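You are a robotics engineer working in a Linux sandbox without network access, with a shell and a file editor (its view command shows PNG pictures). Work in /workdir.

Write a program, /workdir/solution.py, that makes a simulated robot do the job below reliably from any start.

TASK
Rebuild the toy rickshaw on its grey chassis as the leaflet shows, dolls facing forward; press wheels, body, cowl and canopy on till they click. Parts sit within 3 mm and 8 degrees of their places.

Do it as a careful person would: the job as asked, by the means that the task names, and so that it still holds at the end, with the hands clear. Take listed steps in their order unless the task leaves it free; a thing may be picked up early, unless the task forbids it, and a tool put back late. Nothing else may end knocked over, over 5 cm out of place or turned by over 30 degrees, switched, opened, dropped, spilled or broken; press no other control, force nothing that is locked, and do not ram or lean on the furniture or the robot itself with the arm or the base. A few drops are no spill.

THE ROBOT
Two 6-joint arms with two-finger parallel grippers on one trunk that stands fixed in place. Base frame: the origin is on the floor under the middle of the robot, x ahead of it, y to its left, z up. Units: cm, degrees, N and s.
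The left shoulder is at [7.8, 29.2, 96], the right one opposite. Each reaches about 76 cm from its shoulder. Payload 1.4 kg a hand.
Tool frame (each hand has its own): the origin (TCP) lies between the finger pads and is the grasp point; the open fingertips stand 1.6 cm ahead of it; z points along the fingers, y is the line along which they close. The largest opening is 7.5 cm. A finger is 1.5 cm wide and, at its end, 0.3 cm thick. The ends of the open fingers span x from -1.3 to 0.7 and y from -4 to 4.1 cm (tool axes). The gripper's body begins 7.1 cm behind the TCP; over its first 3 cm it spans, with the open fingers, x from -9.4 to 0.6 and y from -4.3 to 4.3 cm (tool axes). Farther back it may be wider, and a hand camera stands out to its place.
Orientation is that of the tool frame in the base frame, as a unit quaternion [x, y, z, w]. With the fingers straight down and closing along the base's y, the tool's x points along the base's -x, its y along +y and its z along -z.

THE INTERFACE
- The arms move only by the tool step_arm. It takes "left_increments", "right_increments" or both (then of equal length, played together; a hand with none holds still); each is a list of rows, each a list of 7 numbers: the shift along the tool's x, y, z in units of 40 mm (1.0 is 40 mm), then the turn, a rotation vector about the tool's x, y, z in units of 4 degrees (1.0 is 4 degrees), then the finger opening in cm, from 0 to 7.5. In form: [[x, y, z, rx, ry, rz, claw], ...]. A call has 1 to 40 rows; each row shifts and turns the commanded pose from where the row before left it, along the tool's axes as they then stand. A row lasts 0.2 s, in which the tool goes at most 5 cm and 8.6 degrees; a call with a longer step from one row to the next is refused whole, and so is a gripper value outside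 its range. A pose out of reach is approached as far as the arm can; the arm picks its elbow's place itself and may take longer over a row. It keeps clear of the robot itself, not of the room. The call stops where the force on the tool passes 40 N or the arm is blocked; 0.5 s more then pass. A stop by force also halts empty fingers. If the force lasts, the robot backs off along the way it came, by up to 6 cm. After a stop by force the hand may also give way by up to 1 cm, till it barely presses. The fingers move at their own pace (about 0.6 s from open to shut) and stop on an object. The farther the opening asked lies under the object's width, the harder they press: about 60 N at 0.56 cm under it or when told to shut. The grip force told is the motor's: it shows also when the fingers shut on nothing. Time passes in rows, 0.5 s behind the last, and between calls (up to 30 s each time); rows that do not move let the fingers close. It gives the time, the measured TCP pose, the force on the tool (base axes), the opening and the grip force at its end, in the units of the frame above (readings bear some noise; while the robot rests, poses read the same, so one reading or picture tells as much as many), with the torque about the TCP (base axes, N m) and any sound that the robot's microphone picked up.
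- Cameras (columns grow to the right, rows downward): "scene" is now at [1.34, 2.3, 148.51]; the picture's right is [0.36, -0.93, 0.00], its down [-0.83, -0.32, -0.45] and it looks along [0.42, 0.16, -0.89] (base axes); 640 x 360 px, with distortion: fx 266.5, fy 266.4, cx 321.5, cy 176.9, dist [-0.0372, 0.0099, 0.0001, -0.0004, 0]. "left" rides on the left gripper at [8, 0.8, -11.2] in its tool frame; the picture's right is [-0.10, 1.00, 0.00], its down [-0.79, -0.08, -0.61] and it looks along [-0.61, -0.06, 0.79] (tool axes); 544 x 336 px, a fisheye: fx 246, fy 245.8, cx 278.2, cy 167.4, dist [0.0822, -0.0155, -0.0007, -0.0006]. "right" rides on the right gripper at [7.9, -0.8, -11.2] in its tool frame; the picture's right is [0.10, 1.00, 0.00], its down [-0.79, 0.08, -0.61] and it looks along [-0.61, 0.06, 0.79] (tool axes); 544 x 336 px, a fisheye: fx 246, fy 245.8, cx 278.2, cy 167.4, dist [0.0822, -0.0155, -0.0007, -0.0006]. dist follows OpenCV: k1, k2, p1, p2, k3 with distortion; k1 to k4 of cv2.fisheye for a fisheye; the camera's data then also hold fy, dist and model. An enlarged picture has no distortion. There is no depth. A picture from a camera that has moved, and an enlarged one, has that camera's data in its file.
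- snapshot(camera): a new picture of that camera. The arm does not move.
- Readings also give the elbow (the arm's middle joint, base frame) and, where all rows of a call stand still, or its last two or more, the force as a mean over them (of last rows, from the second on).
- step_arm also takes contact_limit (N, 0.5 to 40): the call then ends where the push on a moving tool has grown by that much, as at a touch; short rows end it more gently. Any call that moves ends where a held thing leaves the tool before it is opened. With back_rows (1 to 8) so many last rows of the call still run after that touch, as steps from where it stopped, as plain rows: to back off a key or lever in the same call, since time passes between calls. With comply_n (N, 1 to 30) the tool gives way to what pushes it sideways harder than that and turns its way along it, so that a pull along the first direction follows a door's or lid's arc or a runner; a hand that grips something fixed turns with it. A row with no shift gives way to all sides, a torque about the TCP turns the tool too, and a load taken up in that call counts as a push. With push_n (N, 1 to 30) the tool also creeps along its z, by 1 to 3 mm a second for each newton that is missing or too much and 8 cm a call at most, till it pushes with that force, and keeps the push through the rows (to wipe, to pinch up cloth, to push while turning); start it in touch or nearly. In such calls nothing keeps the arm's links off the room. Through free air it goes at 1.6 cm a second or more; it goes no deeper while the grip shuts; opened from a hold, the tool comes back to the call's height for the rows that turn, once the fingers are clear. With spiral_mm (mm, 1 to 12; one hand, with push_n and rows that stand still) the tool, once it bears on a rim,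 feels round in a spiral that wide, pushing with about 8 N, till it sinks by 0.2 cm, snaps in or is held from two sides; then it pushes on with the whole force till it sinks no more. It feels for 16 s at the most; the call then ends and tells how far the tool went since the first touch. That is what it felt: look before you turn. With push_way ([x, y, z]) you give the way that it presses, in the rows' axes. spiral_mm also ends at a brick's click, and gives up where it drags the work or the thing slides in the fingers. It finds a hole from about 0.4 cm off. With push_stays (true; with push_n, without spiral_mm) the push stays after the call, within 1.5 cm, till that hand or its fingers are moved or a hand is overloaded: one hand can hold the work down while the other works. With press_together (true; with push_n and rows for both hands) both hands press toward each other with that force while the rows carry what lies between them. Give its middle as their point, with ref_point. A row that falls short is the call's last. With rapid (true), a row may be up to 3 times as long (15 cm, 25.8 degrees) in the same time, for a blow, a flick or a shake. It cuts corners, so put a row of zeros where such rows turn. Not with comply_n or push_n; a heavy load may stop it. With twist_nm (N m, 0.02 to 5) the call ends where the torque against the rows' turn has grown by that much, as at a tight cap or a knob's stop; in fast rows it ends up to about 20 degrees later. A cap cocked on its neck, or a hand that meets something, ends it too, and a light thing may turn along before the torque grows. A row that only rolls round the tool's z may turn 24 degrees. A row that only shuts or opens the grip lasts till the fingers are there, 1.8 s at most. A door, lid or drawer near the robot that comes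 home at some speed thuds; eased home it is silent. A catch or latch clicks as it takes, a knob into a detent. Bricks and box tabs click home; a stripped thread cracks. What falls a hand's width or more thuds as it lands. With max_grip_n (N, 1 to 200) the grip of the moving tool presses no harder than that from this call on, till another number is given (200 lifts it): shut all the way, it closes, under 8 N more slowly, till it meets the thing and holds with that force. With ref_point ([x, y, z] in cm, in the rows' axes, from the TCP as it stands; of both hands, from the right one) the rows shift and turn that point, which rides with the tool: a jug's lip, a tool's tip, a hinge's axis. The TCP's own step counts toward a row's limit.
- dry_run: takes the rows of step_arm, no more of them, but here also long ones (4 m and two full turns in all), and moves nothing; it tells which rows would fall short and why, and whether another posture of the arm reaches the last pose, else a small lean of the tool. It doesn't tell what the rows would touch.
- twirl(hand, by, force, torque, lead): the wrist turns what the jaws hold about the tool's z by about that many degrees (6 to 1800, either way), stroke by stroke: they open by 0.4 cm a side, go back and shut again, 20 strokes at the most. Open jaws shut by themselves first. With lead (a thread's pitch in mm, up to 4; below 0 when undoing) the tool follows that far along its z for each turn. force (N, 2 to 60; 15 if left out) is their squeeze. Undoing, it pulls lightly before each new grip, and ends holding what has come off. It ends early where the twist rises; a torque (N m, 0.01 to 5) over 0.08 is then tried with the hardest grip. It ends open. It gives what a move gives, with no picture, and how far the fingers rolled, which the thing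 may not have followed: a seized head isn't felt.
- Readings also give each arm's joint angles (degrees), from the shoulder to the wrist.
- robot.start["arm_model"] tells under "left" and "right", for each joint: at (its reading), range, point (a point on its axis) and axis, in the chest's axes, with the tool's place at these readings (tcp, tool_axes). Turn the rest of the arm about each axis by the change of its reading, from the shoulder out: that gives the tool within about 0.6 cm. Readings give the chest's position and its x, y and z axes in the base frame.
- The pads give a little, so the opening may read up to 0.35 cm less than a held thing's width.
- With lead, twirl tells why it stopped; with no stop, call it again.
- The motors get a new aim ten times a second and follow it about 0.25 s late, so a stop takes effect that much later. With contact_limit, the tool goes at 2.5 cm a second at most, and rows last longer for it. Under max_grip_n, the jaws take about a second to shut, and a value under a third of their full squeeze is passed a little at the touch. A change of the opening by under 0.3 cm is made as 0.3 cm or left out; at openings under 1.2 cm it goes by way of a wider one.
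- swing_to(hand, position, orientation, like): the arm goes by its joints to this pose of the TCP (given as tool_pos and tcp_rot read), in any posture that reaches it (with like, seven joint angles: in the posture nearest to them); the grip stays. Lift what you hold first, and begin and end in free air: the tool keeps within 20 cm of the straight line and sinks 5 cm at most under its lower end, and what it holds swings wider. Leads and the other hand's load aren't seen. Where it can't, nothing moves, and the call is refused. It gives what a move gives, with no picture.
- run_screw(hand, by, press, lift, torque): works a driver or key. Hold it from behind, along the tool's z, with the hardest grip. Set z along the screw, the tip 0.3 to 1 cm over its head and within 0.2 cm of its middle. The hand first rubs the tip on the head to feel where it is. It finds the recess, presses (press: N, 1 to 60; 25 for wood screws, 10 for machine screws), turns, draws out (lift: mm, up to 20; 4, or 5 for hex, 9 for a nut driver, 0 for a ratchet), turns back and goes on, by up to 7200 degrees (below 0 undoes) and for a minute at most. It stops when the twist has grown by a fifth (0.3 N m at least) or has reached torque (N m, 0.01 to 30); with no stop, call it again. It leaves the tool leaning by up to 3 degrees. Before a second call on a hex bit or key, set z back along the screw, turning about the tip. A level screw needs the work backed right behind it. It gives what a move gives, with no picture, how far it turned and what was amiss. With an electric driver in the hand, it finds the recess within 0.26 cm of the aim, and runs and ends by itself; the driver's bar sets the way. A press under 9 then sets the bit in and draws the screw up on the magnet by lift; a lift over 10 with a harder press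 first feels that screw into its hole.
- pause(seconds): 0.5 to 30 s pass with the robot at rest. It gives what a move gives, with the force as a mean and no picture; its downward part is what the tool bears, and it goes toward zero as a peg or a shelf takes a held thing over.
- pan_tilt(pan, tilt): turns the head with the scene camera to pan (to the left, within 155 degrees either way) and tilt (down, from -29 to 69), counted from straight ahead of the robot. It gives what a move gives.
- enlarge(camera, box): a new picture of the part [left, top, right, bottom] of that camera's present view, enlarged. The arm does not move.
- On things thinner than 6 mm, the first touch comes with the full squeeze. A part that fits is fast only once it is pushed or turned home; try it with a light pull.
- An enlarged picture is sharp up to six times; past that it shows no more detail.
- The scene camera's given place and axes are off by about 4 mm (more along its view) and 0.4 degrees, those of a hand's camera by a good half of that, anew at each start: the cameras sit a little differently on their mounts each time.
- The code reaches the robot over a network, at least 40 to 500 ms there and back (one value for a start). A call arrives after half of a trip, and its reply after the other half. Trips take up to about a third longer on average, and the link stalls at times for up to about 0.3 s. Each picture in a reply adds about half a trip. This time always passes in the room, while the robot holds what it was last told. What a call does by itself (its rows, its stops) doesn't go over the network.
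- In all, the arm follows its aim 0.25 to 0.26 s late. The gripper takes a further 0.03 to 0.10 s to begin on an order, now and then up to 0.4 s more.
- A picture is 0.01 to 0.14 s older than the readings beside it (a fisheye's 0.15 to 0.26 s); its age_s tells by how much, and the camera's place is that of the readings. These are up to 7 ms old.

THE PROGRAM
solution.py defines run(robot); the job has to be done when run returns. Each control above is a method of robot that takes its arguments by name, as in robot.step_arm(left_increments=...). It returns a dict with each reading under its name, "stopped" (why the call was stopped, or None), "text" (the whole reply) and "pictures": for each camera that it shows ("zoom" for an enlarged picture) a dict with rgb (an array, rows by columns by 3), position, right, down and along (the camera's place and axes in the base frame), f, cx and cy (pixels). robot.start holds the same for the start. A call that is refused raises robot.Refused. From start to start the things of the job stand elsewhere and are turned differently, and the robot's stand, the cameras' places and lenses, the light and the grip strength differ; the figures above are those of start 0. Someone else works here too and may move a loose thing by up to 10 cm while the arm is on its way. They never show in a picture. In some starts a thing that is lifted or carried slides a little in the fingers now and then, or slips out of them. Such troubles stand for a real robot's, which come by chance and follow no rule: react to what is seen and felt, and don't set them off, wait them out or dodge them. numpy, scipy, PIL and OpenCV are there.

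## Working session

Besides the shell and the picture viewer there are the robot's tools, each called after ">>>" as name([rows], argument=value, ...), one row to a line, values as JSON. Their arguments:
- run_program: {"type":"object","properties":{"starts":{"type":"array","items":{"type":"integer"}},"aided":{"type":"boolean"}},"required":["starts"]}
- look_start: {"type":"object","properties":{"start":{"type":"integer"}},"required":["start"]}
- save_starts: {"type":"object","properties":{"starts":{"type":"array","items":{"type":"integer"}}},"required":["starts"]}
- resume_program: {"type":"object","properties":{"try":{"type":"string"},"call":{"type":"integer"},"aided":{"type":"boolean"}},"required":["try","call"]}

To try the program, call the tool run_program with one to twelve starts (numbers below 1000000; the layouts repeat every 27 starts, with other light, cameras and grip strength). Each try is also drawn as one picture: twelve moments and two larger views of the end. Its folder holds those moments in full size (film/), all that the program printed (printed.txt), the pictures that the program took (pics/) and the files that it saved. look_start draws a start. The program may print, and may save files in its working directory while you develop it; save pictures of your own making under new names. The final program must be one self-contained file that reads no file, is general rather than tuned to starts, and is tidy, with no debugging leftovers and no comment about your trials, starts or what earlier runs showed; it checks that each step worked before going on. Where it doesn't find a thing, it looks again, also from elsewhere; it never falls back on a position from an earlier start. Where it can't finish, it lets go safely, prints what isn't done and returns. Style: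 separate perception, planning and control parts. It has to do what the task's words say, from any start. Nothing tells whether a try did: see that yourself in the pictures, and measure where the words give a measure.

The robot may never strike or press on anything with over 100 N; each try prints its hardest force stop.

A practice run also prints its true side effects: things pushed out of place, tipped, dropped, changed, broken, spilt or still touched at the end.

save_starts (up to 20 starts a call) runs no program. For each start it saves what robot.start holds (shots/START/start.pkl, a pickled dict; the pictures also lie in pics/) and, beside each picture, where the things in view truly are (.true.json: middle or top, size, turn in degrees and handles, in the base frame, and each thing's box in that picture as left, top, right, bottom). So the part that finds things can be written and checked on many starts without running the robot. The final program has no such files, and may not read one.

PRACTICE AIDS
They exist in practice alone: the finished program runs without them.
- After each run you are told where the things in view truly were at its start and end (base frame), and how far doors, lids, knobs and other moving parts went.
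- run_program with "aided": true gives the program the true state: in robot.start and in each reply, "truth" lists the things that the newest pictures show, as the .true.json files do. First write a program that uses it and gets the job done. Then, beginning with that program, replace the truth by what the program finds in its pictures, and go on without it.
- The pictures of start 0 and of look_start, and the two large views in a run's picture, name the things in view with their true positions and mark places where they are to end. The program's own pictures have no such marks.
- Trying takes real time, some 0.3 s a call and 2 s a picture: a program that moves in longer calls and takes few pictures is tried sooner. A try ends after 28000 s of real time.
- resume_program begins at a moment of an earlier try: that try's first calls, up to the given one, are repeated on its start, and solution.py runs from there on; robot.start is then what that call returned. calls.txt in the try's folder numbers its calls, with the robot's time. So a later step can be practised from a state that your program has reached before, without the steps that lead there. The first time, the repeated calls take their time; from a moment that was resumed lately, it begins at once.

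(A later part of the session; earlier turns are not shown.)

```bash
cd /workdir/src; cat plan.py
```

```text
import functools
from collections import namedtuple
import numpy as np
from scipy.spatial import cKDTree
from scipy.spatial.distance import cdist
from geo import *
from parts import *


def _hand_spheres():
    """Spheres (x, y, z, radius) in the tool frame that stand for the shut hand, and how each moves as it opens."""
    sections, rows = np.array(FINGER_SECTIONS)[::-1], []
    for z in (1.48, 1.25, 0.95, 0.6, 0.2, -0.25, -0.8, -1.4, -2.1, -2.9, -3.8, -4.8, -5.9):
        xf, a, b, xb, c, d = (np.interp(z, sections[:, 0], column) for column in sections.T[1:])
        for s in np.linspace(0, 1, 4 if z > 0.9 else 6):
            inner, outer = a + s * (c - a), b + s * (d - b)
            radius = (outer - inner) / 2
            x = xf - 0.7 * radius + s * (xb - xf + 1.4 * radius)
            rows += [(x, side * (inner + radius), z, radius - 0.03 * min(z, 0), side / 2) for side in (-1, 1)]
    rows += [(x, y, -7.9, 1.9, 0) for x in np.linspace(-8.2, -0.5, 4) for y in np.linspace(-4.2, 4.2, 5)]
    rows += [(x, 0, -12.2, 1.5, 0) for x in (0, 2, 4, 6)]
    rows = np.array([*rows, (8.75, 0, -12.2, 3.0, 0), (-4.4, 0, -12.5, 4.0, 0), (-4.4, 0, -17, 5.0, 0)])
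    return rows[:, :4], np.outer(rows[:, 4], (0, 1, 0, 0))


HAND, OPENING = _hand_spheres()


def moved(t, spheres):
    points = apply(t, spheres[..., :3])
    return np.concatenate([points, np.broadcast_to(spheres[..., 3:], (*points.shape[:-1], 1))], -1)


def hand_spheres(tools, width):
    return moved(tools, HAND + np.multiply.outer(width, OPENING))


def arm_spheres(hand, tools, joints, width, load=None):
    """Spheres in the room for an arm with its hand and the spheres that ride in it."""
    axes = hand.chain.forward(joints)[1]
    links = np.stack([axes[..., a, :] + s * (axes[..., a + 1, :] - axes[..., a, :])
                      for a in (1, 2) for s in (0.25, 0.5, 0.75, 1)], -2)
    links = np.concatenate([links, np.full_like(links[..., :1], 5.5)], -1)
    return np.concatenate([hand_spheres(tools, width), links, *([] if load is None else [moved(tools, load)])], -2)


def lowest(spheres):
    return (spheres[..., 2] - spheres[..., 3]).min(-1)


def gap_between(spheres, others):
    """The gap between each of some sets of spheres and one other set."""
    flat = spheres.reshape(-1, 4)
    gaps = np.full(len(flat), 9.0)
    low, high = others[:, :3].min(0) - 13, others[:, :3].max(0) + 13
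    near = np.all((flat[:, :3] > low) & (flat[:, :3] < high), 1)
    gaps[near] = (cdist(flat[near, :3], others[:, :3]) - others[:, 3]).min(1) - flat[near, 3]
    return gaps.reshape(spheres.shape[:-1]).min(-1)


def in_batches(function, tools, widths):
    widths = np.broadcast_to(widths, len(tools))
    return np.concatenate([[], *(function(tools[i:i + 100], widths[i:i + 100]) for i in range(0, len(tools), 100))])


def penalty(room, ample, least):
    """The cost of having so much room: none if it is ample, endless under the least."""
    return np.where(room < least, np.inf, 4 * np.clip((ample - room) / (ample - least), 0, 1) ** 2)


def reach_cost(hand, tools, *others):
    """How awkward it is for a hand to reach tool poses, and with each the poses that go with it."""
    return penalty(np.min([hand.solve(t)[1] for t in (tools, *others)], 0), 20, 3)


class Room:
    """What a hand has to keep clear of, as things stand now; with `alone`, the other arm is thought away."""

    def __init__(self, hand, ignore=(), alone=False):
        rig, mate = hand.rig, hand.rig.other(hand)
        self.hand, self.level = hand, rig.level
        self.placed = [(thing.shape, thing.pose) for thing in rig.things if thing.found and thing not in ignore
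                       and thing.holder is not hand and not (alone and thing.holder)]
        self.mate = None if alone else arm_spheres(mate, mate.tool.pose, mate.joints, mate.width)
        self.load = hand.load_spheres()

    def gaps(self, tools, width, load=None, table=True):
        """The least clearance of the arm at each pose, up to 2 cm."""
        spheres = arm_spheres(self.hand, tools, self.hand.solve(tools)[0], width, load)
        flat = spheres[..., :3].reshape(-1, 3)
        low, high = flat.min(0), flat.max(0)
        gaps = [shape.gap(t, spheres) for shape, t in self.placed
                if norm(apply(t, shape.middle) - np.clip(apply(t, shape.middle), low, high)) < shape.reach + 7]
        gaps.append(np.minimum(lowest(spheres) - self.level + (0 if table else 0.7), 2))
        return np.min(gaps if self.mate is None else [*gaps, gap_between(spheres, self.mate)], 0)

    def crowding(self, costs, tools, widths):
        """Adds to the finite costs of grasping at tool poses what the nearness of things costs."""
        costs, open_ = costs.copy(), np.flatnonzero(np.isfinite(costs))
        gaps = functools.partial(self.gaps, table=False)
        added = penalty(in_batches(gaps, tools[open_], widths[open_] + SPARE), 0.7, 0.02)
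        tight = open_[added > 3]
        added[added > 3] = 3 + penalty(in_batches(gaps, tools[tight], widths[tight] + TIGHT), 0.7, -0.03)
        costs[open_] += added
        return costs

    def opening(self, tool, width):
        """How wide the fingers may open about something of this width."""
        return min(7.5, width + np.clip(SPARE + 2 * self.gaps(tool, width + SPARE, table=False) - 0.4, TIGHT, SPARE))

    def route(self, goal, width, margin=1.5):
        """Poses that lead clear of everything to `goal`, or None."""
        hand = self.hand
        start, (end, leeway) = hand.joints, hand.solve(goal)
        if leeway < 0:
            return None
        ends = hand.chain.pose(np.array([start, end]))
        tight = self.gaps(ends, width, self.load)
        for vias in self._detours(start, end):
            corners = [start, *vias, end]
            poses = hand.chain.pose(np.vstack([np.linspace(a, b, 2 + int(np.abs(b - a) @ [1, 1, 0.8, 0.5, 0.4, 0.3] / 3))[1:]
                                               for a, b in zip(corners, corners[1:])]))
            needs = np.minimum(margin, np.min(tight - 0.1 + 0.2 * cdist(poses[:, :3, 3], ends[:, :3, 3]), 1))
            if all(np.all(self.gaps(poses[part], width, self.load) >= needs[part]) for part in (slice(0, None, 6), slice(None))):
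                return [*poses[:-1], goal]
        return None

    def raised(self, joints, height):
        """Joint angles with the tool higher up, and nearer to the shoulder where it has to be."""
        t = self.hand.chain.pose(joints)
        inward = unit((self.hand.chain.base - t[:3, 3]) * [1, 1, 0])
        found, leeway = self.hand.solve(pose(np.outer([0, 2, 5, 9, 14], inward) + height * UP) @ t)
        return found[np.argmax(leeway > 1)] if leeway.max() > 1 else joints

    def drawn_back(self, joints, distance):
        found, leeway = self.hand.solve(self.hand.chain.pose(joints) @ shift(z=-distance))
        return found if leeway > 1 else joints

    def _detours(self, start, end):
        yield []
        for way in (3, 7, 14):
            for aside in (self.raised, self.drawn_back):
                first, last = aside(start, way), aside(end, way)
                yield from ([first], [last], [first, last])
        random = np.random.default_rng(0)
        for _ in range(80):
            first, last = (random.choice([self.raised, self.drawn_back])(q, random.uniform(2, 14)) for q in (start, end))
            middle = first + (last - first) * random.uniform(0, 1, 6) + random.normal(0, 1, 6) * [15, 0, 0, 0, 10, 20]
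            middle = self.raised(middle + [0, -random.uniform(0, 30), 0, 0, 0, 0], random.uniform(0, 8))
            if self.hand.chain.leeway(middle) > 2:
                yield [first, middle, last]


Grasps = namedtuple("Grasps", "pose width cost")  # tool poses in a thing's frame, with what belongs to each
SPARE, TIGHT = 1.0, 0.45  # by how much the fingers open wider than what they take, with room and without
PAD_POINTS = [(0.25, 1.34, 5.0), (0.27, 1.22, 2.0), (-0.1, 1.22, 2.5), (0, 1.05, 1.0), (-0.12, 0.62, 0.3), (-0.25, 0.17, 0.0)]


@functools.lru_cache(maxsize=32)
def grasps_of(shape):
    """Every way to close the fingers on a shape's pinches without touching it elsewhere."""
    poses, widths, costs = [], [], []
    for middle, axis, width, cost in shape.pinches:
        for sign in (1, -1):
            closing = sign * direction(axis)
            first = pose(middle, frame_along(-UP if abs(closing[2]) < 0.5 else (1, 0, 0), closing))
            for x, z, shallowness in PAD_POINTS:
                poses += list(first @ turn("y", np.arange(0, 360, 9)) @ shift(-x, 0, -z))
                widths += [width] * 40
                costs += [cost + shallowness] * 40
    poses, widths, costs = np.array(poses), np.array(widths), np.array(costs)
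    free = in_batches(lambda tools, width: shape.gap(np.eye(4), hand_spheres(tools, width + 0.4)), poses, widths) > 0.05
    return Grasps(poses[free], widths[free], costs[free])


def lean(tools):
    """By how many degrees tools point away from straight down."""
    return angle_to(tools[..., :3, 2], -UP)


def visit_costs(hand, shape, grasps, places):
    """For each place and grasp, how awkward it is to have the hand there. At all places the shape lies alike."""
    support = apply(places[0], shape.corners)[:, 2].min()
    clear = np.flatnonzero(lowest(hand_spheres(places[0] @ grasps.pose, grasps.width + SPARE)) > support + 0.04)
    costs = np.full((len(places), len(grasps.pose)), np.inf)
    for row, place in zip(costs, places):
        tools = place @ grasps.pose[clear]
        row[clear] = reach_cost(hand, tools, tools @ shift(z=-3), shift(z=2.5) @ tools) + (lean(tools) / 40) ** 2
    return costs


Step = namedtuple("Step", "kind hand grasp width place")


class Ways:
    """Finds the cheapest chain of takes, puts and handovers that ends in a grasp fit for a purpose.
    `purpose(hand, grasps)` gives each grasp's cost for it. A state is a hand together with a grasp."""

    PUT, PASS = 6.0, 16.0

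    def __init__(self, rig, thing, purpose, hands):
        self.rig, self.thing, self.hands = rig, thing, hands
        self.spin, self.holder = thing.free_spin(), thing.holder
        poses, widths, costs = grasps_of(thing.shape)
        poses = self.spin @ poses
        if self.holder:
            poses, widths, costs = np.r_[poses, [inv(thing.local)]], np.r_[widths, self.holder.width + 0.09], np.r_[costs, np.inf]
        self.grasps, self.count = Grasps(poses, widths, costs), len(poses)
        self.grip_costs = np.concatenate([costs + thing.misses(hand, poses) for hand in hands])
        self.end_costs = np.concatenate([purpose(hand, self.grasps) for hand in hands])
        self.rooms = [Room(hand, thing.members, alone=True) for hand in hands]
        self.places, self.place_costs, self.visits = np.zeros((0, 4, 4)), np.zeros(0), np.zeros((0, len(self.grip_costs)))
        self.handy, self.passes, self.checked = [], None, set()
        if self.holder:
            self.start = np.full(len(self.grip_costs), np.inf)
            self.start[(hands.index(self.holder) + 1) * self.count - 1] = 0
        else:
            self.start = self._crowded(thing.pose, self._visits(thing.pose[None])[0]) + self.grip_costs

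    def next_step(self):
        """What to do now; None if there is no way."""
        for widen, good_enough in ((None, self.PUT + 3), (self._add_places, self.PASS + 12), (self._add_passes, np.inf)):
            if widen:
                widen()
            cost, states, vias = self._cheapest()
            while cost < good_enough and not self._confirm(states, vias):
                cost, states, vias = self._cheapest()
            if cost < good_enough:
                self.cost, self.plan = cost, (states, vias)
                if not self.holder or not vias:
                    return self._step("keep" if self.holder else "take", states[0])
                if vias[0] >= 0:
                    return self._step("put", states[0], self.places[vias[0]])
                return self._step("pass", states[1], self._meeting(*states[:2]))
        return None

    def _step(self, kind, state, place=None):
        hand, grasp = divmod(state, self.count)
        return Step(kind, self.hands[hand], self.grasps.pose[grasp], self.grasps.width[grasp], place)

    def _visits(self, places):
        return np.hstack([visit_costs(hand, self.thing.shape, self.grasps, places) for hand in self.hands])

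    def _crowded(self, place, costs):
        return np.concatenate([room.crowding(part, place @ self.grasps.pose, self.grasps.width)
                               for room, part in zip(self.rooms, costs.reshape(len(self.hands), -1))])

    def _add_places(self):
        for rest, steadiness in self.thing.shape.rests:
            places, costs = free_places(self.rig, self.thing, rest @ inv(self.spin)) if steadiness >= 8 else ([], [])
            if len(places):
                self.places, self.visits = np.r_[self.places, places], np.r_[self.visits, self._visits(places)]
                self.place_costs = np.r_[self.place_costs, costs + self.PUT + penalty(steadiness, 18, 8) / 2]

    def _add_passes(self):
        if len(self.hands) == 2:
            firm = np.flatnonzero(self.grasps.cost < 3.5)
            self.handy = np.union1d(np.random.default_rng(0).permutation(firm)[:500], [self.count - 1])
            along = self.grasps.pose[self.handy, :3, 2]
            self.passes = np.where(along @ along.T < 0.3, self.PASS, np.inf)

    def _cheapest(self):
        """The cost, the states, and between them the places (-1 for a handover) of the best way, as far as known."""
        costs, trail, best, everyone = self.start, [], (np.inf, [], []), np.arange(len(self.start))
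        for _ in range(4):
            states, vias = [int(np.argmin(costs + self.end_costs))], []
            if (costs + self.end_costs)[states[0]] < best[0]:
                cost = (costs + self.end_costs)[states[0]]
                for before, via in trail[::-1]:
                    states, vias = [int(before[states[0]]), *states], [int(via[states[0]]), *vias]
                best = cost, states, vias
            if not len(self.places) or costs.min() + self.PUT >= best[0]:
                break
            putting = self.visits + costs
            taking = self.visits + (putting.min(1) + self.place_costs)[:, None]
            via = taking.argmin(0)
            before, reached = putting.argmin(1)[via], taking[via, everyone]
            for giver in range(2 if len(self.handy) else 0):
                givers, takers = self.handy + giver * self.count, self.handy + (1 - giver) * self.count
                passing = self.passes + costs[givers, None]
                better = passing.min(0) < reached[takers]
                takers = takers[better]
                reached[takers], before[takers], via[takers] = passing.min(0)[better], givers[passing.argmin(0)[better]], -1
            costs = reached + self.grip_costs
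            trail.append((before, via))
        return best

    def _confirm(self, states, vias):
        """Looks closer at the first leg that was only thought to be free; tells whether all of them were known."""
        for giver, taker, via in zip(states, states[1:], vias):
            if via >= 0:
                if via not in self.checked:
                    self.checked.add(via)
                    self.visits[via] = self._crowded(self.places[via], self.visits[via])
                    return False
                continue
            pair = np.searchsorted(self.handy, [giver % self.count, taker % self.count])
            for grasp in pair:
                if (grasp,) not in self.checked:
                    self.checked.add((grasp,))
                    open_ = np.flatnonzero(np.isfinite(self.passes[grasp]))
                    poses, widths, _ = (column[self.handy] for column in self.grasps)
                    gaps = gripper(round(widths[grasp] + 0.4, 1)).gap(poses[grasp], hand_spheres(poses[open_], widths[open_] + 0.5))
                    self.passes[grasp, open_] = self.passes[open_, grasp] = self.PASS + 2 * penalty(gaps, 0.9, 0.15)
                    return False
            if self._meeting(giver, taker) is None:
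                self.passes[tuple(pair)] = np.inf
                return False
        return True

    def _meeting(self, *states):
        middle = pose(self.thing.shape.middle)
        sides = [(step.hand, inv(middle) @ step.grasp, step.width + SPARE) for step in (self._step(None, s) for s in states)]
        found = meeting(self.rig, *sides, 180, self.thing.shape.reach)
        return None if found is None else found[1] @ inv(middle)


def meeting(rig, first, second, slant, reach):
    """A place over the table where two hands can work on one thing, and its cost. Each side is a hand, its tool's
    pose in the frame that is sought, and its opening. That frame's z slants by so many degrees at most."""
    random, count = np.random.default_rng(0), 12000
    turns = turn("z", random.uniform(0, 360, count))
    turns = turns @ turn("x", np.degrees(np.arccos(random.uniform(np.cos(np.radians(slant)), 1, count))))
    turns = turns @ turn("z", random.uniform(0, 360, count))
    offsets = random.uniform((-4, -10, 3), (12, 10, 24), (count, 3))
    frames = pose(rig.site[:3, 3] + offsets) @ turns
    costs = offsets[:, 2] / 4 + norm(offsets[:, :2]) / 8 + 2 * (angle_to(frames[:, :3, 2], UP) / slant) ** 2
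    for hand, tool, _ in (first, second):
        frames, costs = frames[np.isfinite(costs)], costs[np.isfinite(costs)]
        costs = costs + 2 * penalty(np.min([hand.solve(frames @ tool @ shift(z=z))[1] for z in (0, -4)], 0), 25, 7)
    order = np.argsort(costs)[:min(120, np.isfinite(costs).sum())]
    ball = np.array([[0, 0, 0, reach]])
    for batch in (order[start:start + 15] for start in range(0, len(order), 15)):
        gaps = [Room(hand, alone=True).gaps(frames[batch] @ tool, width, moved(inv(tool), ball)) for hand, tool, width in (first, second)]
        for index in batch[np.min(gaps, 0) > 1.8]:
            arms = [arm_spheres(hand, frames[index] @ tool, hand.solve(frames[index] @ tool)[0], width)
                    for hand, tool, width in (first, second)]
            if min(gap_between(a[a[:, 3] > 1.4], b) for a, b in (arms, arms[::-1])) > 0.8:
                return costs[index], frames[index]
    return None


SIGHTS = np.array([turn("z", azimuth) @ turn("y", 90 + dip) for dip in (12, 24, 36, 50, 65, 85)
                   for azimuth in range(0, 360, 15 if dip < 60 else 40)])


def viewpoints(hand, point, wish, distances, room):
    """Free poses of the tool from which its camera sees a point past the fingers, the best first.
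    `wish(directions)` tells what each direction of sight costs; the later distances cost more."""
    sights, axes = SIGHTS[:, :3, 2], (SIGHTS @ (turn("z", np.arange(0, 360, 24)) @ turn("y", 21))[:, None])[..., :3, :3]
    tools = pose(point - np.multiply.outer(distances, sights)[:, None] - axes @ hand.camera.local[:3, 3], axes)
    joints, leeway = hand.solve(tools)
    costs = wish(sights) + penalty(leeway, 15, 3) + np.abs(joints - hand.joints) @ [1, 1, 0.7, 0.5, 0.5, 0.3] / 80
    costs += penalty(tools[..., 0, 3] - hand.chain.base[0], 20, 10)
    costs, tools = (costs + 1.2 * np.arange(len(distances))[:, None, None]).ravel(), tools.reshape(-1, 4, 4)
    order = np.argsort(costs)[:min(1500, np.isfinite(costs).sum())]
    for batch in (order[start:start + 40] for start in range(0, len(order), 40)):
        yield from tools[batch[room.gaps(tools[batch], hand.width, room.load) > 1.7]]


def hidden(points, sights, placed):
    """For each direction of sight, the share of some points that shapes at their poses would hide."""
    lines = points[:, None] - np.multiply.outer(np.arange(1.0, 14, 0.7), sights).transpose(1, 0, 2)[:, None]
    lines = np.concatenate([lines, np.full_like(lines[..., :1], 0.2)], -1)
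    return np.mean(np.min([shape.gap(t, lines, 0.1) for shape, t in placed], 0) < 0, 1)


GROUND = np.stack(np.meshgrid(np.arange(14.0, 100), np.arange(-65.0, 95), indexing="ij"), -1)


def on_ground(chart, points):
    """Looks points up in a chart that has a value for each point of the ground."""
    cells = np.clip(np.rint(points[..., :2] - GROUND[0, 0]).astype(int), 0, np.array(chart.shape) - 1)
    return chart[cells[..., 0], cells[..., 1]]


def free_room(rig, ignore):
    """Charts of how far the table's edge or the nearest thing is, and of where a tray is."""
    points, room, on_tray = np.dstack([GROUND, np.full(rig.ground.shape, rig.level)]), rig.ground, np.zeros(rig.ground.shape, bool)
    for thing in rig.things:
        if thing.found and not thing.holder and thing not in ignore:
            if thing.shape.reach < 15:
                gaps = cKDTree(apply(thing.pose, thing.shape.skin[:, :3])[:, :2]).query(GROUND)[0] - 0.5
            else:
                beyond = np.abs(apply(inv(thing.pose), points)[..., :2]) - thing.shape.high[:2]
                gaps = norm(np.maximum(beyond, 0))
                if thing.shape is TRAY:
                    on_tray |= gaps == 0
                    gaps = np.maximum(gaps, -beyond.max(-1) - 0.8)
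            room = np.minimum(room, gaps)
    return room, on_tray


def distances_out(rig, points):
    """How far points lie from each arm's base, along the table."""
    return np.array([norm((points - hand.chain.base)[..., :2]) for hand in rig.hands])


def free_frames(rig, thing, size, trays):
    """Level frames on the table or a tray, by spot and heading, and the room about a footprint of this half size."""
    room, on_tray = free_room(rig, thing.members)
    spots = GROUND[(room > size.min() + 1) & (trays | ~on_tray)]
    spots = np.column_stack([spots, rig.level + TRAY_FLOOR * on_ground(on_tray, spots)])
    spots = spots[distances_out(rig, spots).min(0) < 56]
    frames = pose(spots)[:, None] @ turn("z", np.arange(0, 360, 20))
    footprint = np.stack(np.meshgrid(*(np.linspace(-s, s, int(s / 1.3) + 2) for s in size), 0), -1).reshape(-1, 3)
    return frames, on_ground(room, apply(frames, footprint)).min(-1)


def free_places(rig, thing, rest):
    """Where a thing can be laid in a rest, and the costs: for each heading, a place for both hands and one for each."""
    frames, room = free_frames(rig, thing, np.abs(apply(rest, thing.shape.corners)[:, :2]).max(0), True)
    stretch = np.maximum(np.abs(distances_out(rig, frames[..., :3, 3]) - 40) - 4, 0) / 3
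    costs = penalty(room, 5, 1.2) + norm((frames - rig.site)[..., :3, 3]) / 30
    best = np.zeros(costs.shape, bool)
    for each in (*stretch, stretch.max(0)) if len(frames) else ():
        best[(costs + each).argmin(0), np.arange(costs.shape[1])] = True
    best &= np.isfinite(costs)
    return frames[best] @ rest, costs[best]


def sites(rig, chassis):
    """Level poses on the bare table for the middle of the vehicle, some for each heading, and their costs."""
    frames, room = free_frames(rig, chassis, np.array([8.2, 3.7]), False)
    distances = distances_out(rig, frames[..., :3, 3])
    costs = 2 * penalty(room, 7, 1.5) + (np.maximum(distances - 46, 0) + np.maximum(34 - distances, 0)).sum(0) / 2
    best = np.isfinite(costs) & (np.argsort(np.argsort(costs, 0), 0) < 8)
    return frames[best], costs[best]
```

```bash
cd /workdir/src; cat rig.py eyes.py scout.py
```

```text
import numpy as np
from geo import *
from kin import *
from belief import *
from parts import *
from plan import moved


class Trouble(Exception):
    """A step did not go as it should."""


class Thing(Frame):
    """Something with a shape that lies on the table, sits on another thing or is in a hand."""

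    def __init__(self, rig, name, shape):
        super().__init__(rig.belief, None, np.eye(4), 0, 0)
        self.rig, self.name, self.shape = rig, name, shape
        self.found, self.failures = False, []
        rig.things.append(self)

    @property
    def middle(self):
        return apply(self.pose, self.shape.middle)

    @property
    def holder(self):
        """The hand that carries it, if any."""
        if isinstance(self.parent, Thing):
            return self.parent.holder
        return next((hand for hand in self.rig.hands if hand.tool is self.parent), None)

    @property
    def members(self):
        """The thing and all that sits on it."""
        return [self, *(m for thing in self.rig.things if thing.parent is self and thing.found for m in thing.members)]

    def upright_frame(self):
        """A frame at its middle with the room's axes, in its own frame."""
        return inv(self.pose) @ pose(self.middle)

    def free_spin(self):
        """The turn of a round thing about its axis that lines its x-z plane up with how it lies or is held."""
        if self.shape.alike or not (self.holder or abs(self.pose[2, 2]) < 0.7):
            return np.eye(4)
        return turn("z", heading(self.local[1]) - 90 if self.holder else heading(self.pose[2]))

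    def misses(self, hand, grasps):
        """What it costs that grasps like these have failed before."""
        return sum((4.0 * (who is hand) * ((angle_between(grasps, failed) < 20) & (norm((grasps - failed)[:, :3, 3]) < 1.2))
                    for who, failed in self.failures), np.zeros(len(grasps)))


class Hand:
    """One arm with its gripper and camera. Poses given to it are true poses, as far as the belief knows them."""

    def __init__(self, rig, side):
        self.rig, self.side, start = rig, side, rig.reply
        self.chain, self.lens = Chain(start, side), Picture(start["pictures"][side])
        self.tool = Wrist(rig.belief, self.chain, *self.reading())
        self.camera = Frame(rig.belief, self.tool, inv(self.tool.read) @ self.lens.pose, 0.25, 0.3)
        self.aim, self.claw, self.gripped = self.tool.read, min(7.5, self.width), 0.0
        self.tool.shape = gripper(round(self.width, 2))

    def reading(self):
        reply = self.rig.reply
        read = pose(reply[self.side + "_tool_pos"], Rotation.from_quat(reply[self.side + "_tcp_rot"]).as_matrix())
        return read, np.array(reply[self.side + "_joint angles"])[JOINTS]

    @property
    def width(self):
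        return self.rig.reply[self.side + "_width"]

    @property
    def force(self):
        return np.array(self.rig.reply[self.side + "_contact_force"])

    @property
    def joints(self):
        """The true joint angles."""
        return self.tool.true_joints

    @property
    def load(self):
        return next((thing for thing in self.rig.things if thing.parent is self.tool), None)

    def load_spheres(self):
        if self.load is None:
            return None
        return np.vstack([moved(inv(self.tool.pose) @ member.pose, member.shape.skin) for member in self.load.members])

    def solve(self, goal):
        """The true joint angles of a pose, and how far the motors are from their ends there."""
        joints = self.chain.inverse(goal)
        return joints, self.chain.leeway(joints - np.degrees(self.tool.errors[:6]))

    def steps(self, poses, cm=4.0, degrees=8.0):
        """Steps that lead through poses by no more than so much each."""
        way = [self.tool.read, *map(self.tool.as_read, poses)]
        marks = np.cumsum([0] + [max(norm((b - a)[:3, 3]) / cm, angle_between(a, b) / degrees, 1e-6)
                                 for a, b in zip(way, way[1:])])
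        stops = np.interp(np.linspace(0, marks[-1], int(np.ceil(marks[-1])) + 1), marks, np.arange(len(way)))
        legs = np.minimum(stops.astype(int), len(way) - 2)
        way = [blend(way[leg], way[leg + 1], stop - leg) for leg, stop in zip(legs, stops)]
        return [pose_twist(inv(a) @ b) for a, b in zip(way, way[1:])]

    def steps_to_aim(self, aim, cm=1.0):
        """Steps that bring the commanded pose to `aim`, wherever the tool is."""
        count = int(max(norm((aim - self.aim)[:3, 3]) / cm, angle_between(aim, self.aim) / 6)) + 1
        way = [blend(self.aim, aim, s) for s in np.linspace(0, 1, count + 1)]
        return [pose_twist(inv(a) @ b) for a, b in zip(way, way[1:])]

    def move(self, *poses, cm=4.0, degrees=8.0, still=0, **options):
        return self.rig.drive({self: self.steps(poses, cm, degrees)}, still, **options)

    def miss(self, goal):
        return norm((goal - self.tool.pose)[:3, 3]) + angle_between(goal, self.tool.pose) / 40

    def settle(self, goal, within=0.07, tries=3):
        """Creeps up to a pose till the readings say that the tool is there."""
        for _ in range(tries):
            if self.miss(goal) > within:
                self.move(goal, cm=1.5, degrees=4)

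    def grip(self, width):
        self.claw = min(width, 7.5)
        self.rig.drive({self: []}, 1)

    def picture(self, point=None, radius=None):
        """The whole view, or an enlarged picture of what lies within `radius` of a point."""
        if point is None:
            return Picture(self.rig.call("snapshot", camera=self.side)["pictures"][self.side])
        local = apply(inv(self.camera.pose), point)
        half = np.clip(1.05 * self.lens.focal[0] * np.arctan(radius / norm(local)), 45, 167)
        middle = np.clip(self.lens.pixels(local), half, self.lens.size - half)
        box = [int(v) for v in (*(middle - half), *(middle + half))]
        return Picture(self.rig.call("enlarge", camera=self.side, box=box)["pictures"]["zoom"])


class Rig:
    """The robot, and what is believed about it and the things."""

    def __init__(self, robot):
        self.robot, self.reply, self.belief, self.things = robot, robot.start, Belief(), []
        self.hands = [Hand(self, side) for side in ("left", "right")]
        self.table = Frame(self.belief, None, shift(z=USUAL_TABLE_HEIGHT), (0, 0, 1.5), 0)
        self.site, self.clicks = None, 0

    def other(self, hand):
        return self.hands[hand is self.hands[0]]

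    @property
    def level(self):
        return self.table.pose[2, 3]

    @property
    def scenery(self):
        return [*(thing for thing in self.things if thing.found), *(hand.tool for hand in self.hands)]

    def call(self, control, **arguments):
        reply = getattr(self.robot, control)(**arguments)
        self.reply = {**self.reply, **reply}
        self.clicks += any(sound in str(reply.get("heard")) for sound in ("snap", "click"))
        for hand in self.hands:
            hand.tool.moved_to(*hand.reading())
            hand.tool.shape = gripper(round(hand.width, 2))
        return reply

    def drive(self, moves, still=0, **options):
        """Plays the steps of one hand or of both together, then some still rows. Tells why it stopped, if it did."""
        count, stopped = max(map(len, moves.values())) + still, None
        moves = {hand: np.vstack([*steps, np.zeros((count - len(steps), 6))]) for hand, steps in moves.items()}
        for start in range(0, count, 40):
            rows = {hand.side + "_increments": [[*row, float(hand.claw)] for row in (steps[start:start + 40] / ROW_UNITS).tolist()]
                    for hand, steps in moves.items()}
            stopped = self.call("step_arm", **rows, **options)["stopped"]
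            for hand, steps in moves.items():
                hand.aim = hand.tool.read if stopped else functools.reduce(np.matmul, map(twist_pose, steps[start:start + 40]), hand.aim)
            self._mind_loads(moves, stopped)
            if stopped:
                break
        return stopped

    def _mind_loads(self, moving, stopped):
        """Notes what has slipped out of a hand."""
        for hand in self.hands:
            thing = hand.load
            left = hand in moving and len(moving) == 1 and "left the tool" in str(stopped)
            if thing and hand.claw == 0 and (left or hand.width < max(hand.gripped - 0.9, hand.gripped / 2)):
                thing.attach(self.table)
                thing.found = False
                raise Trouble(f"the {thing.name} slipped out of the {hand.side} hand")


USUAL_TABLE_HEIGHT = 74.0
ROW_UNITS = np.repeat([4, np.radians(4)], 3)
import numpy as np
from geo import *
from rig import *
from plan import *


class Eyes:
    """Measures things in the hands' pictures and tells the belief."""

    def __init__(self, rig):
        self.rig = rig

    def fit(self, picture, hand, thing, extra=0, guess=None):
        view = inv(hand.camera.pose)
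        others = [(other.shape, view @ other.pose) for other in self.rig.scenery if other is not thing]
        doubt = self.rig.belief.doubt(hand.camera, thing) + FIT_NOISE + extra
        return Fit(picture, thing.shape, view @ (thing.pose if guess is None else guess), doubt, others)

    def take_in(self, picture, hand, thing):
        """Fits a thing where it is believed to be, or else a little beside that. Tells whether it was seen."""
        fit, extra = self.fit(picture, hand, thing), None
        if fit.agreement < 0.8 and fit.extent > 1.5:
            for cm, degrees in ((0.1, 2), (0.25, 4), (0.6, 8)):
                wider = spread(cm, degrees, pose(thing.shape.middle))
                second = self.fit(picture, hand, thing, wider)
                if second.agreement > max(fit.agreement + 0.08, 0.6):
                    fit, extra = second, wider
        if fit.agreement < 0.5 or fit.extent < 1.5:
            return False
        if extra is not None:
            thing.loosen(extra)
        self.rig.belief.absorb(hand.camera, thing, fit)
        return True

    def measure(self, hand, things, point=None, radius=None):
        """Takes an enlarged picture about the first thing, or a point, and tells which things were seen in it."""
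        point = things[0].middle if point is None else point
        picture = hand.picture(point, radius or things[0].shape.reach + 1.5)
        return [self.take_in(picture, hand, thing) for thing in things]

    def know_fingers(self, hand):
        """Finds how the camera sits on the hand."""
        picture = hand.picture(apply(hand.tool.pose, (0, 0, -0.5)), 6.5)
        fit = self.fit(picture, hand, hand.tool)
        if fit.agreement > 0.6:
            self.rig.belief.absorb(hand.camera, hand.tool, fit)
        return fit.agreement > 0.6
from steps import *


class Scout:
    def __init__(self, rig, eyes, worker):
        self.rig, self.eyes, self.worker = rig, eyes, worker
```

```bash
cd /workdir/src; cat steps.py job.py
```

```text
from collections import namedtuple
import numpy as np
from geo import *
from rig import *
from plan import *
from eyes import *


class Seat(namedtuple("Seat", "carrier local depths clicks")):
    """A part's place on another thing. It goes in along its own -z and first touches at the given depths before home."""

    @property
    def pose(self):
        return self.carrier.pose @ self.local


class Worker:
    """What the hands can do with a thing."""

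    def __init__(self, rig, eyes):
        self.rig, self.eyes = rig, eyes

    def go(self, hand, goal, still=0, together=False):
        """Moves a hand through the room. Unless they work together, the other one makes way if it has to."""
        width, room, mate = max(hand.width, hand.claw), Room(hand), self.rig.other(hand)
        arrived = arm_spheres(hand, goal, hand.solve(goal)[0], width, room.load)
        hindered = min(gap_between(arrived, room.mate), 9 if mate.load is None else mate.load.shape.gap(mate.load.pose, arrived, 9)) < 3
        route = room.route(goal, width) if together or not hindered else None
        if route is None and not together:
            self.make_way(mate, arrived)
            route = Room(hand).route(goal, width)
        if route is None:
            raise Trouble(f"the {hand.side} hand has no free way")
        if hand.move(*route, cm=3 if hand.load else 4, still=still):
            raise Trouble(f"the {hand.side} hand was stopped on its way")

    def make_way(self, hand, spheres):
        outward = np.sign(hand.chain.base[1]) * hand.chain.signs[0]
        room = Room(hand)
        goals = [hand.chain.pose(room.raised(hand.joints + [outward * swing, 0, 0, 0, 0, 0], height))
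                 for swing in (15, 30, 45) for height in (1, 6, 14)]
        for goal in [*(goals if hand.load else []), self.parking(hand), *goals]:
            own = arm_spheres(hand, goal, hand.solve(goal)[0], hand.width, room.load)
            if gap_between(own, spheres) > 4 and room.gaps(goal, hand.width, room.load) > 1.5:
                route = room.route(goal, hand.width)
                if route:
                    hand.move(*route)
                    return

    def parking(self, hand):
        x, y, _ = hand.chain.base
        return shift(x + 20, y + 5 * np.sign(y), self.rig.level + 24) @ turn("y", 180)

    def view(self, hand, point, wish, distances=(18, 22, 27), keep_off=None):
        """Brings a hand's camera to where it sees a point, clear also of some spheres; tells whether it could."""
        room, later = Room(hand), Room(hand)
        if keep_off is not None:
            later.mate = np.vstack([later.mate, keep_off])
        for goal, _ in zip(viewpoints(hand, point, wish, distances, later), range(6)):
            route = room.route(goal, max(hand.width, hand.claw))
            if route:
                return not hand.move(*route, still=2)
        return False

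    def back_off(self, hand, distance=3.5):
        hand.move(hand.tool.pose @ shift(z=-distance), cm=1.5, still=1)

    def hover(self, thing, step):
        """The grasp, drawn back till the fingers are well clear of the thing."""
        backs = step.grasp @ pose(np.outer(-np.arange(3, 8.0), UP))
        clear = thing.shape.gap(np.eye(4), hand_spheres(backs, step.hand.claw)) > 1.2
        return backs[np.argmax(clear) if clear.any() else -1]

    def neighbours(self, thing, within):
        return [other for other in self.rig.things if other.found and other is not thing and not other.holder
                and other.shape.reach < 10 and norm(other.middle - thing.middle) < within]

    def take(self, thing, step):
        hand = step.hand
        thing.failures.append((hand, step.grasp))
        hand.claw = min(7.5, step.width + 2.4)
        self.go(hand, thing.pose @ self.hover(thing, step), still=2)
        radius = max(thing.shape.reach + 1.5, 5)
        if not self.eyes.measure(hand, [thing, *self.neighbours(thing, radius + 1)], radius=radius)[0]:
            thing.failures.pop()
            thing.found = False
            raise Trouble(f"the {thing.name} is not where it was")
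        goal = thing.pose @ step.grasp
        if hand.solve(goal)[1] < 1 or Room(hand, thing.members).gaps(goal, step.width + TIGHT, table=False) < -0.1:
            return
        self.close_in(thing, step)
        thing.attach(hand.tool)
        thing.loosen(spread((0.08, 0.12, 0.05), 2, step.grasp))
        self.know_pinch(thing, step)
        thing.failures.pop()
        hand.move(shift(z=2.5) @ hand.tool.pose, cm=1.2, still=1)
        self.check_hold(thing)

    def close_in(self, thing, step):
        """From hovering to a grip that has the width of the pinch."""
        hand = step.hand
        hand.claw = opening = Room(hand, thing.members, alone=True).opening(thing.pose @ step.grasp, step.width)
        hand.move(thing.pose @ step.grasp @ shift(z=-2), cm=2, still=2, contact_limit=10)
        self.eyes.measure(hand, [thing])
        goal, free = thing.pose @ step.grasp, hand.force
        stopped = hand.move(goal, cm=1, contact_limit=8)
        if not stopped and norm(hand.force - free) < 4:
            hand.settle(goal, 0.09, 2)
        if hand.miss(goal) < 0.3:
            hand.grip(0)
            hand.gripped = hand.width
            if abs(hand.width + 0.09 - step.width) < 0.22:
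                return
            hand.grip(opening)
        self.back_off(hand, 4.5)
        thing.loosen(spread(0.4, 6, pose(thing.shape.middle)))
        raise Trouble(f"the {thing.name} was not gripped as planned")

    def know_pinch(self, thing, step):
        """The pads have centred the thing between them and turned it square."""
        now = inv(thing.local)
        miss = pose_twist(inv(step.grasp) @ now)
        square = step.grasp @ twist_pose(miss * [1, 0, 1, 0, 1, 0])
        self.rig.belief.tell(step.hand.tool, thing, np.eye(4), (1, 0.04, 1), (1.0, 20, 1.5 if thing.shape.alike else 20), square)

    def check_hold(self, thing):
        if not self.eyes.measure(thing.holder, [thing])[0]:
            thing.loosen(spread((0.3, 0.05, 0.3), (1, 8, 1), inv(thing.local)))

    def put(self, thing, step):
        hand = step.hand
        self.go(hand, shift(z=2.5) @ step.place @ inv(thing.local), still=2)
        self.may_have_slid(thing)
        self.check_hold(thing)
        goal = step.place @ inv(thing.local)
        hand.move(shift(z=0.4) @ goal, cm=1.5, contact_limit=8)
        free = hand.force
        for _ in range(6):
            aim = hand.aim
            self.rig.drive({hand: hand.steps_to_aim(shift(z=-0.15) @ aim)})
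            if (hand.force - free)[2] > 2:
                break
        self.release(thing, self.rig.table, aim)
        thing.loosen(spread((0.1, 0.1, 0.03), 2, thing.upright_frame()))
        if not self.eyes.measure(hand, [thing])[0]:
            thing.found = False

    def may_have_slid(self, thing):
        thing.loosen(spread((0.06, 0.01, 0.06), (0.2, 1.5, 0.2), inv(thing.local)))

    def release(self, thing, onto, aim):
        hand = thing.holder
        self.rig.drive({hand: hand.steps_to_aim(aim)})
        thing.attach(onto)
        hand.grip(Room(hand, thing.members, alone=True).opening(hand.tool.pose, hand.width + 0.09))
        self.back_off(hand)

    def hand_over(self, thing, step):
        giver, taker = thing.holder, step.hand
        self.go(giver, step.place @ inv(thing.local), still=1)
        self.may_have_slid(thing)
        self.check_hold(thing)
        taker.claw = min(7.5, step.width + 2.0)
        thing.failures.append((taker, step.grasp))
        self.go(taker, thing.pose @ self.hover(thing, step), still=2, together=True)
        for hand in (taker, giver):
            self.eyes.measure(hand, [thing, self.rig.other(hand).tool], radius=thing.shape.reach + 3)
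        self.close_in(thing, step)
        thing.failures.pop()
        thing.attach(taker.tool)
        giver.grip(giver.width + 0.09 + 0.7)
        self.back_off(giver, 4.5)
        thing.loosen(spread(0.1, 2.5, step.grasp))
        self.check_hold(thing)

    def bring(self, thing, purpose):
        """Gets a thing into a hand, held as a purpose needs it."""
        for _ in range(10):
            if not thing.found:
                raise Trouble(f"the {thing.name} is not where it was put")
            hands = [hand for hand in self.rig.hands if hand.load in (None, thing)]
            step = Ways(self.rig, thing, purpose, hands).next_step()
            if step is None:
                break
            if step.kind == "keep":
                return step.hand
            {"take": self.take, "put": self.put, "pass": self.hand_over}[step.kind](thing, step)
        return None

    def lay(self, thing, places, place_costs):
        """Puts a thing down at the best of some places; tells whether there was a way."""
        def costs(hand, grasps):
            return visit_costs(hand, thing.shape, grasps, places) + place_costs[:, None]

        hand = self.bring(thing, lambda hand, grasps: costs(hand, grasps).min(0))
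        if hand:
            grasp, width = inv(thing.local), hand.width + 0.09
            held = costs(hand, Grasps(grasp[None], np.array([width]), None))[:, 0]
            held = Room(hand, alone=True).crowding(held, places @ grasp, np.full(len(places), width))
            if np.isfinite(held.min()):
                self.put(thing, Step("put", hand, grasp, width, places[held.argmin()]))
                return True
        return False

    def set_aside(self, thing):
        """Puts a thing down on a free spot, in whichever steady way it can, and best as it now stands."""
        rests = [rest @ inv(thing.free_spin()) for rest, steadiness in thing.shape.rests if steadiness >= 8]
        for rest in sorted(rests, key=lambda rest: -rest[2, :3] @ thing.pose[2, :3]):
            places, costs = free_places(self.rig, thing, rest)
            if len(places) and self.lay(thing, places, costs + 6 * (norm(apply(places, thing.shape.middle) - thing.middle) < 12)):
                return
        raise Trouble(f"the {thing.name} can't be put aside")

    def hindrance(self, thing, purpose):
        """A thing in a hand, or a loose one nearby, without which there would be a way."""
        for hand in self.rig.hands:
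            if hand.load not in (None, thing):
                return hand.load
        for other in sorted(self.neighbours(thing, 16), key=lambda other: norm(other.middle - thing.middle)):
            if other.parent is self.rig.table and other.members == [other]:
                other.found = False
                step = Ways(self.rig, thing, purpose, self.rig.hands).next_step()
                other.found = True
                if step:
                    return other
        return None

    def fetch(self, thing, purpose):
        """Like `bring`, but what hinders is first put aside if there is no other way."""
        for _ in range(3):
            hand = self.bring(thing, purpose)
            hindrance = None if hand else self.hindrance(thing, purpose)
            if hindrance is None:
                break
            self.set_aside(hindrance)
        if hand is None:
            thing.found = bool(thing.holder)
            raise Trouble(f"no grasp of the {thing.name} will do")
        return hand

    def insert(self, thing, seat, nudge=(0, 0)):
        """From hovering over its seat, lines a thing up by both cameras and pushes it home."""
        hand, rig = thing.holder, self.rig

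        def goal(height):
            return seat.pose @ shift(*nudge, height) @ inv(thing.local)

        def look(hands):
            point = apply(seat.pose, thing.shape.middle * [1, 1, 0.5] + 0.5 * UP)
            for who in hands:
                self.eyes.measure(who, [thing, *self.carriers(seat)], point, max(thing.shape.reach + 1.5, 5))

        self.may_have_slid(thing)
        look([hand, rig.other(hand)])
        for depth in seat.depths:
            hand.move(goal(depth + 0.35), cm=1, still=2, contact_limit=8)
            look([hand, rig.other(hand)])
            hand.settle(goal(depth + 0.15), 0.05, 4)
        return self.push_home(thing, seat)

    @staticmethod
    def carriers(seat):
        carrier = seat.carrier
        return [carrier.parent, carrier] if isinstance(carrier.parent, Thing) else [carrier]

    def push_home(self, thing, seat):
        """Pushes along the seat's axis in small steps. A hand that holds the carrier keeps it in its place."""
        hand, holder, rig = thing.holder, seat.carrier.holder, self.rig
        axis, free, clicks = seat.pose[:3, 2], hand.force, rig.clicks
        hands = [hand, holder] if holder else [hand]
        slack = {who: inv(who.tool.read) @ who.aim for who in hands}
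        anchor, home = holder and holder.tool.pose, False
        for _ in range(40):
            moves = {hand: hand.steps_to_aim(pose(-0.2 * axis) @ hand.aim)}
            if holder:
                moves[holder] = holder.steps([anchor], 1.5, 4)
            stopped = rig.drive(moves)
            push, height = (hand.force - free) @ axis, (inv(seat.pose) @ thing.pose)[2, 3]
            deep = height < 0.5 * seat.depths[-1]
            home = rig.clicks > clicks if seat.clicks else deep and push > 3
            if home or stopped or push > (33 if deep else 7):
                break
        return home, {who: who.tool.read @ slack[who] for who in hands}
import numpy as np
from geo import *
from scout import *

DECK = 1.2
BODY_AT, COWL_AT, CANOPY_AT = shift(3.5, 0, DECK), shift(12, 0, DECK), shift(6.35, 0, DECK + 2.7)
WHEELS_AT = [shift(x, side * y, 0.65) @ turn("x", -90 * side) for x, y in ((2.9, 2.55), (14.7, 0.4)) for side in (1, -1)]
MOUNTS = dict(  # what carries a part and where; the depths at which it first touches; whether it clicks
    body=("chassis", BODY_AT, (0.8,), True),
    cowl=("chassis", COWL_AT, (0.8,), True),
    seat=("chassis", shift(8.9, 0, DECK), (0.63,), False),
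    bench=("chassis", BODY_AT @ shift(z=0.97), (2.25, 0.5), False),
    handlebar=("chassis", COWL_AT @ shift(-0.7, 0, 2.65), (0.8,), False),
    driver=("seat", shift(z=1.98), (0.78,), False),
    passenger=("bench", shift(z=1.1), (0.78,), False),
    canopy=("chassis", CANOPY_AT, (0.5,), True),
    suitcase=("chassis", CANOPY_AT @ shift(-1.9, 0, 5.75), (0.65,), False))
PARTS = dict(chassis=CHASSIS, body=BODY, cowl=COWL, seat=SEAT, bench=BENCH, handlebar=HANDLEBAR, driver=DOLLS["green"],
             passenger=DOLLS["pink"], canopy=CANOPY, suitcase=SUITCASE)
NUDGES = [(0, 0), (0, 0), (0.08, 0), (-0.08, 0), (0, 0.08), (0, -0.08)]


class Job:
    """Builds the rickshaw in the leaflet's order."""

    def __init__(self, robot):
        self.rig = rig = Rig(robot)
        self.eyes = Eyes(rig)
        self.worker = Worker(rig, self.eyes)
        self.parts = {name: Thing(rig, name, shape) for name, shape in PARTS.items()}
        self.wheels = [Thing(rig, "wheel", WHEEL) for _ in WHEELS_AT]
        self.chassis = self.parts["chassis"]
        self.scout = Scout(rig, self.eyes, self.worker)
        self.to_do = [("look around", self.look_around), *((f"mount wheel {n + 1}", self.mount_wheel, at) for n, at in enumerate(WHEELS_AT)),
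                      ("stand the chassis on its wheels", self.station), *((f"mount the {name}", self.mount, name) for name in MOUNTS)]

    def run(self):
        while self.to_do and self.attempt(*self.to_do[0]):
            self.to_do.pop(0)
        if self.to_do:
            print("Not done:", ", ".join(label for label, *_ in self.to_do))

    def attempt(self, label, action, *arguments):
        for _ in range(4):
            try:
                for thing in self.rig.things:
                    if not thing.found and self.rig.site is not None:
                        self.scout.find(thing)
                action(*arguments)
                return True
            except Trouble as trouble:
                print(f"Trying to {label}: {trouble}")
        return False

    def look_around(self):
        for hand in self.rig.hands:
            self.eyes.know_fingers(hand)
        self.scout.survey()
        self.choose_site()

    def choose_site(self):
        """Ranks the places for the vehicle, also by how many parts can be brought there without a new grasp."""
        places, costs = sites(self.rig, self.chassis)
        if not len(places):
            raise Trouble("there is no free place on the table")
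        for name, (carrier, local, _, _) in MOUNTS.items():
            thing = self.parts[name]
            if thing.found and thing.parent is self.rig.table and thing.shape.alike:
                seats = places @ shift(-7.5, 0, 1.05) @ local @ turn("z", np.arange(0, 360, 360 / thing.shape.alike))[:, None]
                costs = costs + carrying_costs(self.rig, thing, seats).min(0)
        order = np.argsort(costs)[:60]
        self.rig.site = places[order[0]]
        return places[order], costs[order]

    def station(self):
        """Stands the vehicle on its wheels where both hands reach it."""
        places, costs = self.choose_site()
        rest = min((rest for rest, _ in self.chassis.shape.rests), key=lambda rest: -rest[2, 2])
        if not self.worker.lay(self.chassis, places @ rest, 2 * (costs - costs[0])):
            raise Trouble("the chassis can't be stood on its wheels")
        self.rig.site = pose(self.chassis.middle * [1, 1, 0] + self.rig.level * UP)

    def merge(self, thing, seat):
        """A part that has clicked on is from now on a piece of the chassis."""
        self.chassis.shape = self.chassis.shape.joined(thing.shape, seat.local)
        self.rig.things.remove(thing)

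    def mount_wheel(self, local):
        rig, worker, chassis = self.rig, self.worker, self.chassis
        seat = Seat(chassis, local, (0.8,), True)
        loose = [wheel for wheel in self.wheels if wheel in rig.things]
        wheel = min(loose, key=lambda wheel: (not wheel.holder, not wheel.found, norm(wheel.middle - rig.site[:3, 3])))
        presser = rig.other(chassis.holder) if chassis.holder else rig.hands[
            distances_out(rig, np.array([wheel.middle for wheel in loose])).sum(1).argmin()]
        holder = rig.other(presser)
        for _ in range(3):
            worker.fetch(chassis, lambda hand, grasps: holding_costs(grasps, local) + (0 if hand is holder else np.inf))
            worker.fetch(wheel, lambda hand, grasps: pressing_costs(grasps) + (0 if hand is presser else np.inf))
            if chassis.holder:
                break
        else:
            raise Trouble("the chassis and a wheel can't be held at once")
        options = []
        for spin in turn("z", np.arange(0, 360, 30) - heading(inv(wheel.local)[:3, 1])):
            holding, pressing = inv(local @ spin) @ inv(chassis.local), inv(wheel.local)
            gap = gap_between(hand_spheres(pressing, presser.width + 0.8), hand_spheres(holding, holder.width))
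            found = gap > 0.4 and meeting(rig, (holder, holding, holder.width), (presser, shift(z=1) @ pressing, presser.width), 45, 4)
            if found:
                options.append((found[0] + penalty(gap, 1.2, 0.4) + 3 * (local @ spin @ pressing)[0, 1] ** 2, spin, found[1] @ holding))
        if not options:
            wheel.failures.append((presser, inv(wheel.local)))
            worker.set_aside(wheel)
            raise Trouble("the hands can't meet")
        _, spin, holding = min(options, key=lambda option: option[0])
        seat = seat._replace(local=local @ spin)
        worker.go(holder, holding, still=2)
        worker.may_have_slid(chassis)
        worker.check_hold(chassis)
        self.seat_part(wheel, seat)

    def seat_part(self, thing, seat):
        worker, hand = self.worker, thing.holder
        worker.go(hand, seat.pose @ shift(z=seat.depths[0] + 1.6) @ inv(thing.local), still=2, together=True)
        for nudge in NUDGES:
            home, aims = worker.insert(thing, seat, nudge)
            self.rig.drive({who: who.steps_to_aim(aim) for who, aim in aims.items()})
            if home:
                break
            hand.move(seat.pose @ shift(z=seat.depths[0] + 0.8) @ inv(thing.local), cm=1, still=2)
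            seat.carrier.loosen(spread((0.06, 0.06, 0.02), (0.3, 0.3, 0.8), pose(seat.local[:3, 3])))
        else:
            raise Trouble(f"the {thing.name} does not go home")
        worker.release(thing, seat.carrier, hand.aim)
        thing.place(seat.carrier, seat.local, spread(0.12, 3))
        seat.carrier.loosen(spread(0.08, (0.3, 0.3, 1), pose(seat.local[:3, 3])))
        for who in (hand, self.rig.other(hand)):
            self.eyes.measure(who, [*worker.carriers(seat), thing], thing.middle, max(thing.shape.reach + 1.5, 6))
        self.settled(thing, seat)

    def settled(self, thing, seat):
        if seat.clicks:
            self.merge(thing, seat)

    def mount(self, name):
        rig, worker, thing = self.rig, self.worker, self.parts[name]
        carrier, local, depths, clicks = MOUNTS[name]
        seats = [Seat(self.parts[carrier], local @ turn("z", spin), depths, clicks) for spin in ((0, 180) if thing.shape.alike == 2 else (0,))]
        hand = worker.fetch(thing, lambda hand, grasps: np.min([mounting_costs(hand, thing, grasps, seat) for seat in seats], 0))
        held = Grasps(inv(thing.local)[None], np.array([hand.width + 0.09]), None)
        seat = min(seats, key=lambda seat: mounting_costs(hand, thing, held, seat)[0])
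        worker.go(hand, seat.pose @ shift(z=depths[0] + 2.5) @ held.pose[0], still=1)
        tools = seat.pose @ pose(np.outer([0, depths[0] + 1.6], UP)) @ held.pose[0]
        point, watcher = apply(seat.pose, 0.8 * UP), rig.other(hand)
        own = unit(point - apply(tools[0], hand.camera.local[:3, 3]))
        points = apply(seat.pose @ shift(z=0.5), thing.shape.corners[::1 + len(thing.shape.corners) // 16])
        worker.view(watcher, point, lambda sights: 4 * (sights @ own) ** 2 + 6 * hidden(points, sights, [(hand.tool.shape, tools[0])]),
                    keep_off=np.vstack(arm_spheres(hand, tools, hand.solve(tools)[0], hand.width + SPARE, hand.load_spheres())))
        if not self.eyes.measure(watcher, worker.carriers(seat), self.chassis.middle, 10)[0]:
            self.chassis.found = False
            raise Trouble("the chassis is not where it was")
        self.seat_part(thing, seat)


def holding_costs(grasps, wheel_at):
    """How well grasps of the chassis suit the pressing on of a wheel."""
    tools, costs = grasps.pose, np.full(len(grasps.pose), np.inf)
    fit = np.flatnonzero((np.abs(tools[:, 2, 2]) > 0.8) & (np.abs(tools[:, 1, 1]) > 0.95))
    spheres = hand_spheres(tools[fit], grasps.width[fit])
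    gaps = np.min([WHEEL.gap(wheel_at @ shift(z=height), spheres) for height in (0, 1, 2, 3)], 0)
    axle = apply(inv(tools[fit]), wheel_at[:3, 3])
    costs[fit] = penalty(gaps, 0.8, 0.25) + 2 * penalty(-norm(axle - UP), -2, -4.5) + 2 * (axle[:, 0] < 0) + 12 * (1 - np.abs(tools[fit, 2, 2]))
    return costs


def pressing_costs(grasps):
    """How well grasps of a wheel suit pressing it on: from the spokes' side, with the fingers short of its back."""
    clear = lowest(hand_spheres(grasps.pose, grasps.width)) > 0.02
    return np.where(clear & (lean(grasps.pose) < 50), (lean(grasps.pose) / 22) ** 2, np.inf)


def carrying_costs(rig, thing, seats):
    """What it costs, beyond the cheapest grasp, to bring a thing straight from where it lies to each seat."""
    grasps, totals, least = grasps_of(thing.shape), [], np.inf
    for hand in rig.hands:
        costs = visit_costs(hand, thing.shape, grasps, thing.pose[None])[0] + grasps.cost
        best = np.argsort(costs)[:40]
        tools = seats[..., None, :, :] @ grasps.pose[best]
        totals.append((costs[best] + reach_cost(hand, tools, shift(z=3) @ tools, tools @ shift(z=-3.5))).min(-1))
        least = min(least, costs.min())
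    return np.minimum(np.min(totals, 0) - least, Ways.PUT) if np.isfinite(least) else np.zeros(seats.shape[:-2])


def mounting_costs(hand, thing, grasps, seat):
    """How well grasps suit bringing a part down on its seat."""
    tools = seat.pose @ grasps.pose
    costs = reach_cost(hand, tools, shift(z=seat.depths[0] + 1.6) @ tools, tools @ shift(z=-3.5))
    costs = np.where(lean(tools) < 80, costs + (lean(tools) / (25 if seat.clicks else 45)) ** 2, np.inf)
    return Room(hand, [thing], alone=True).crowding(costs, tools, grasps.width)
```

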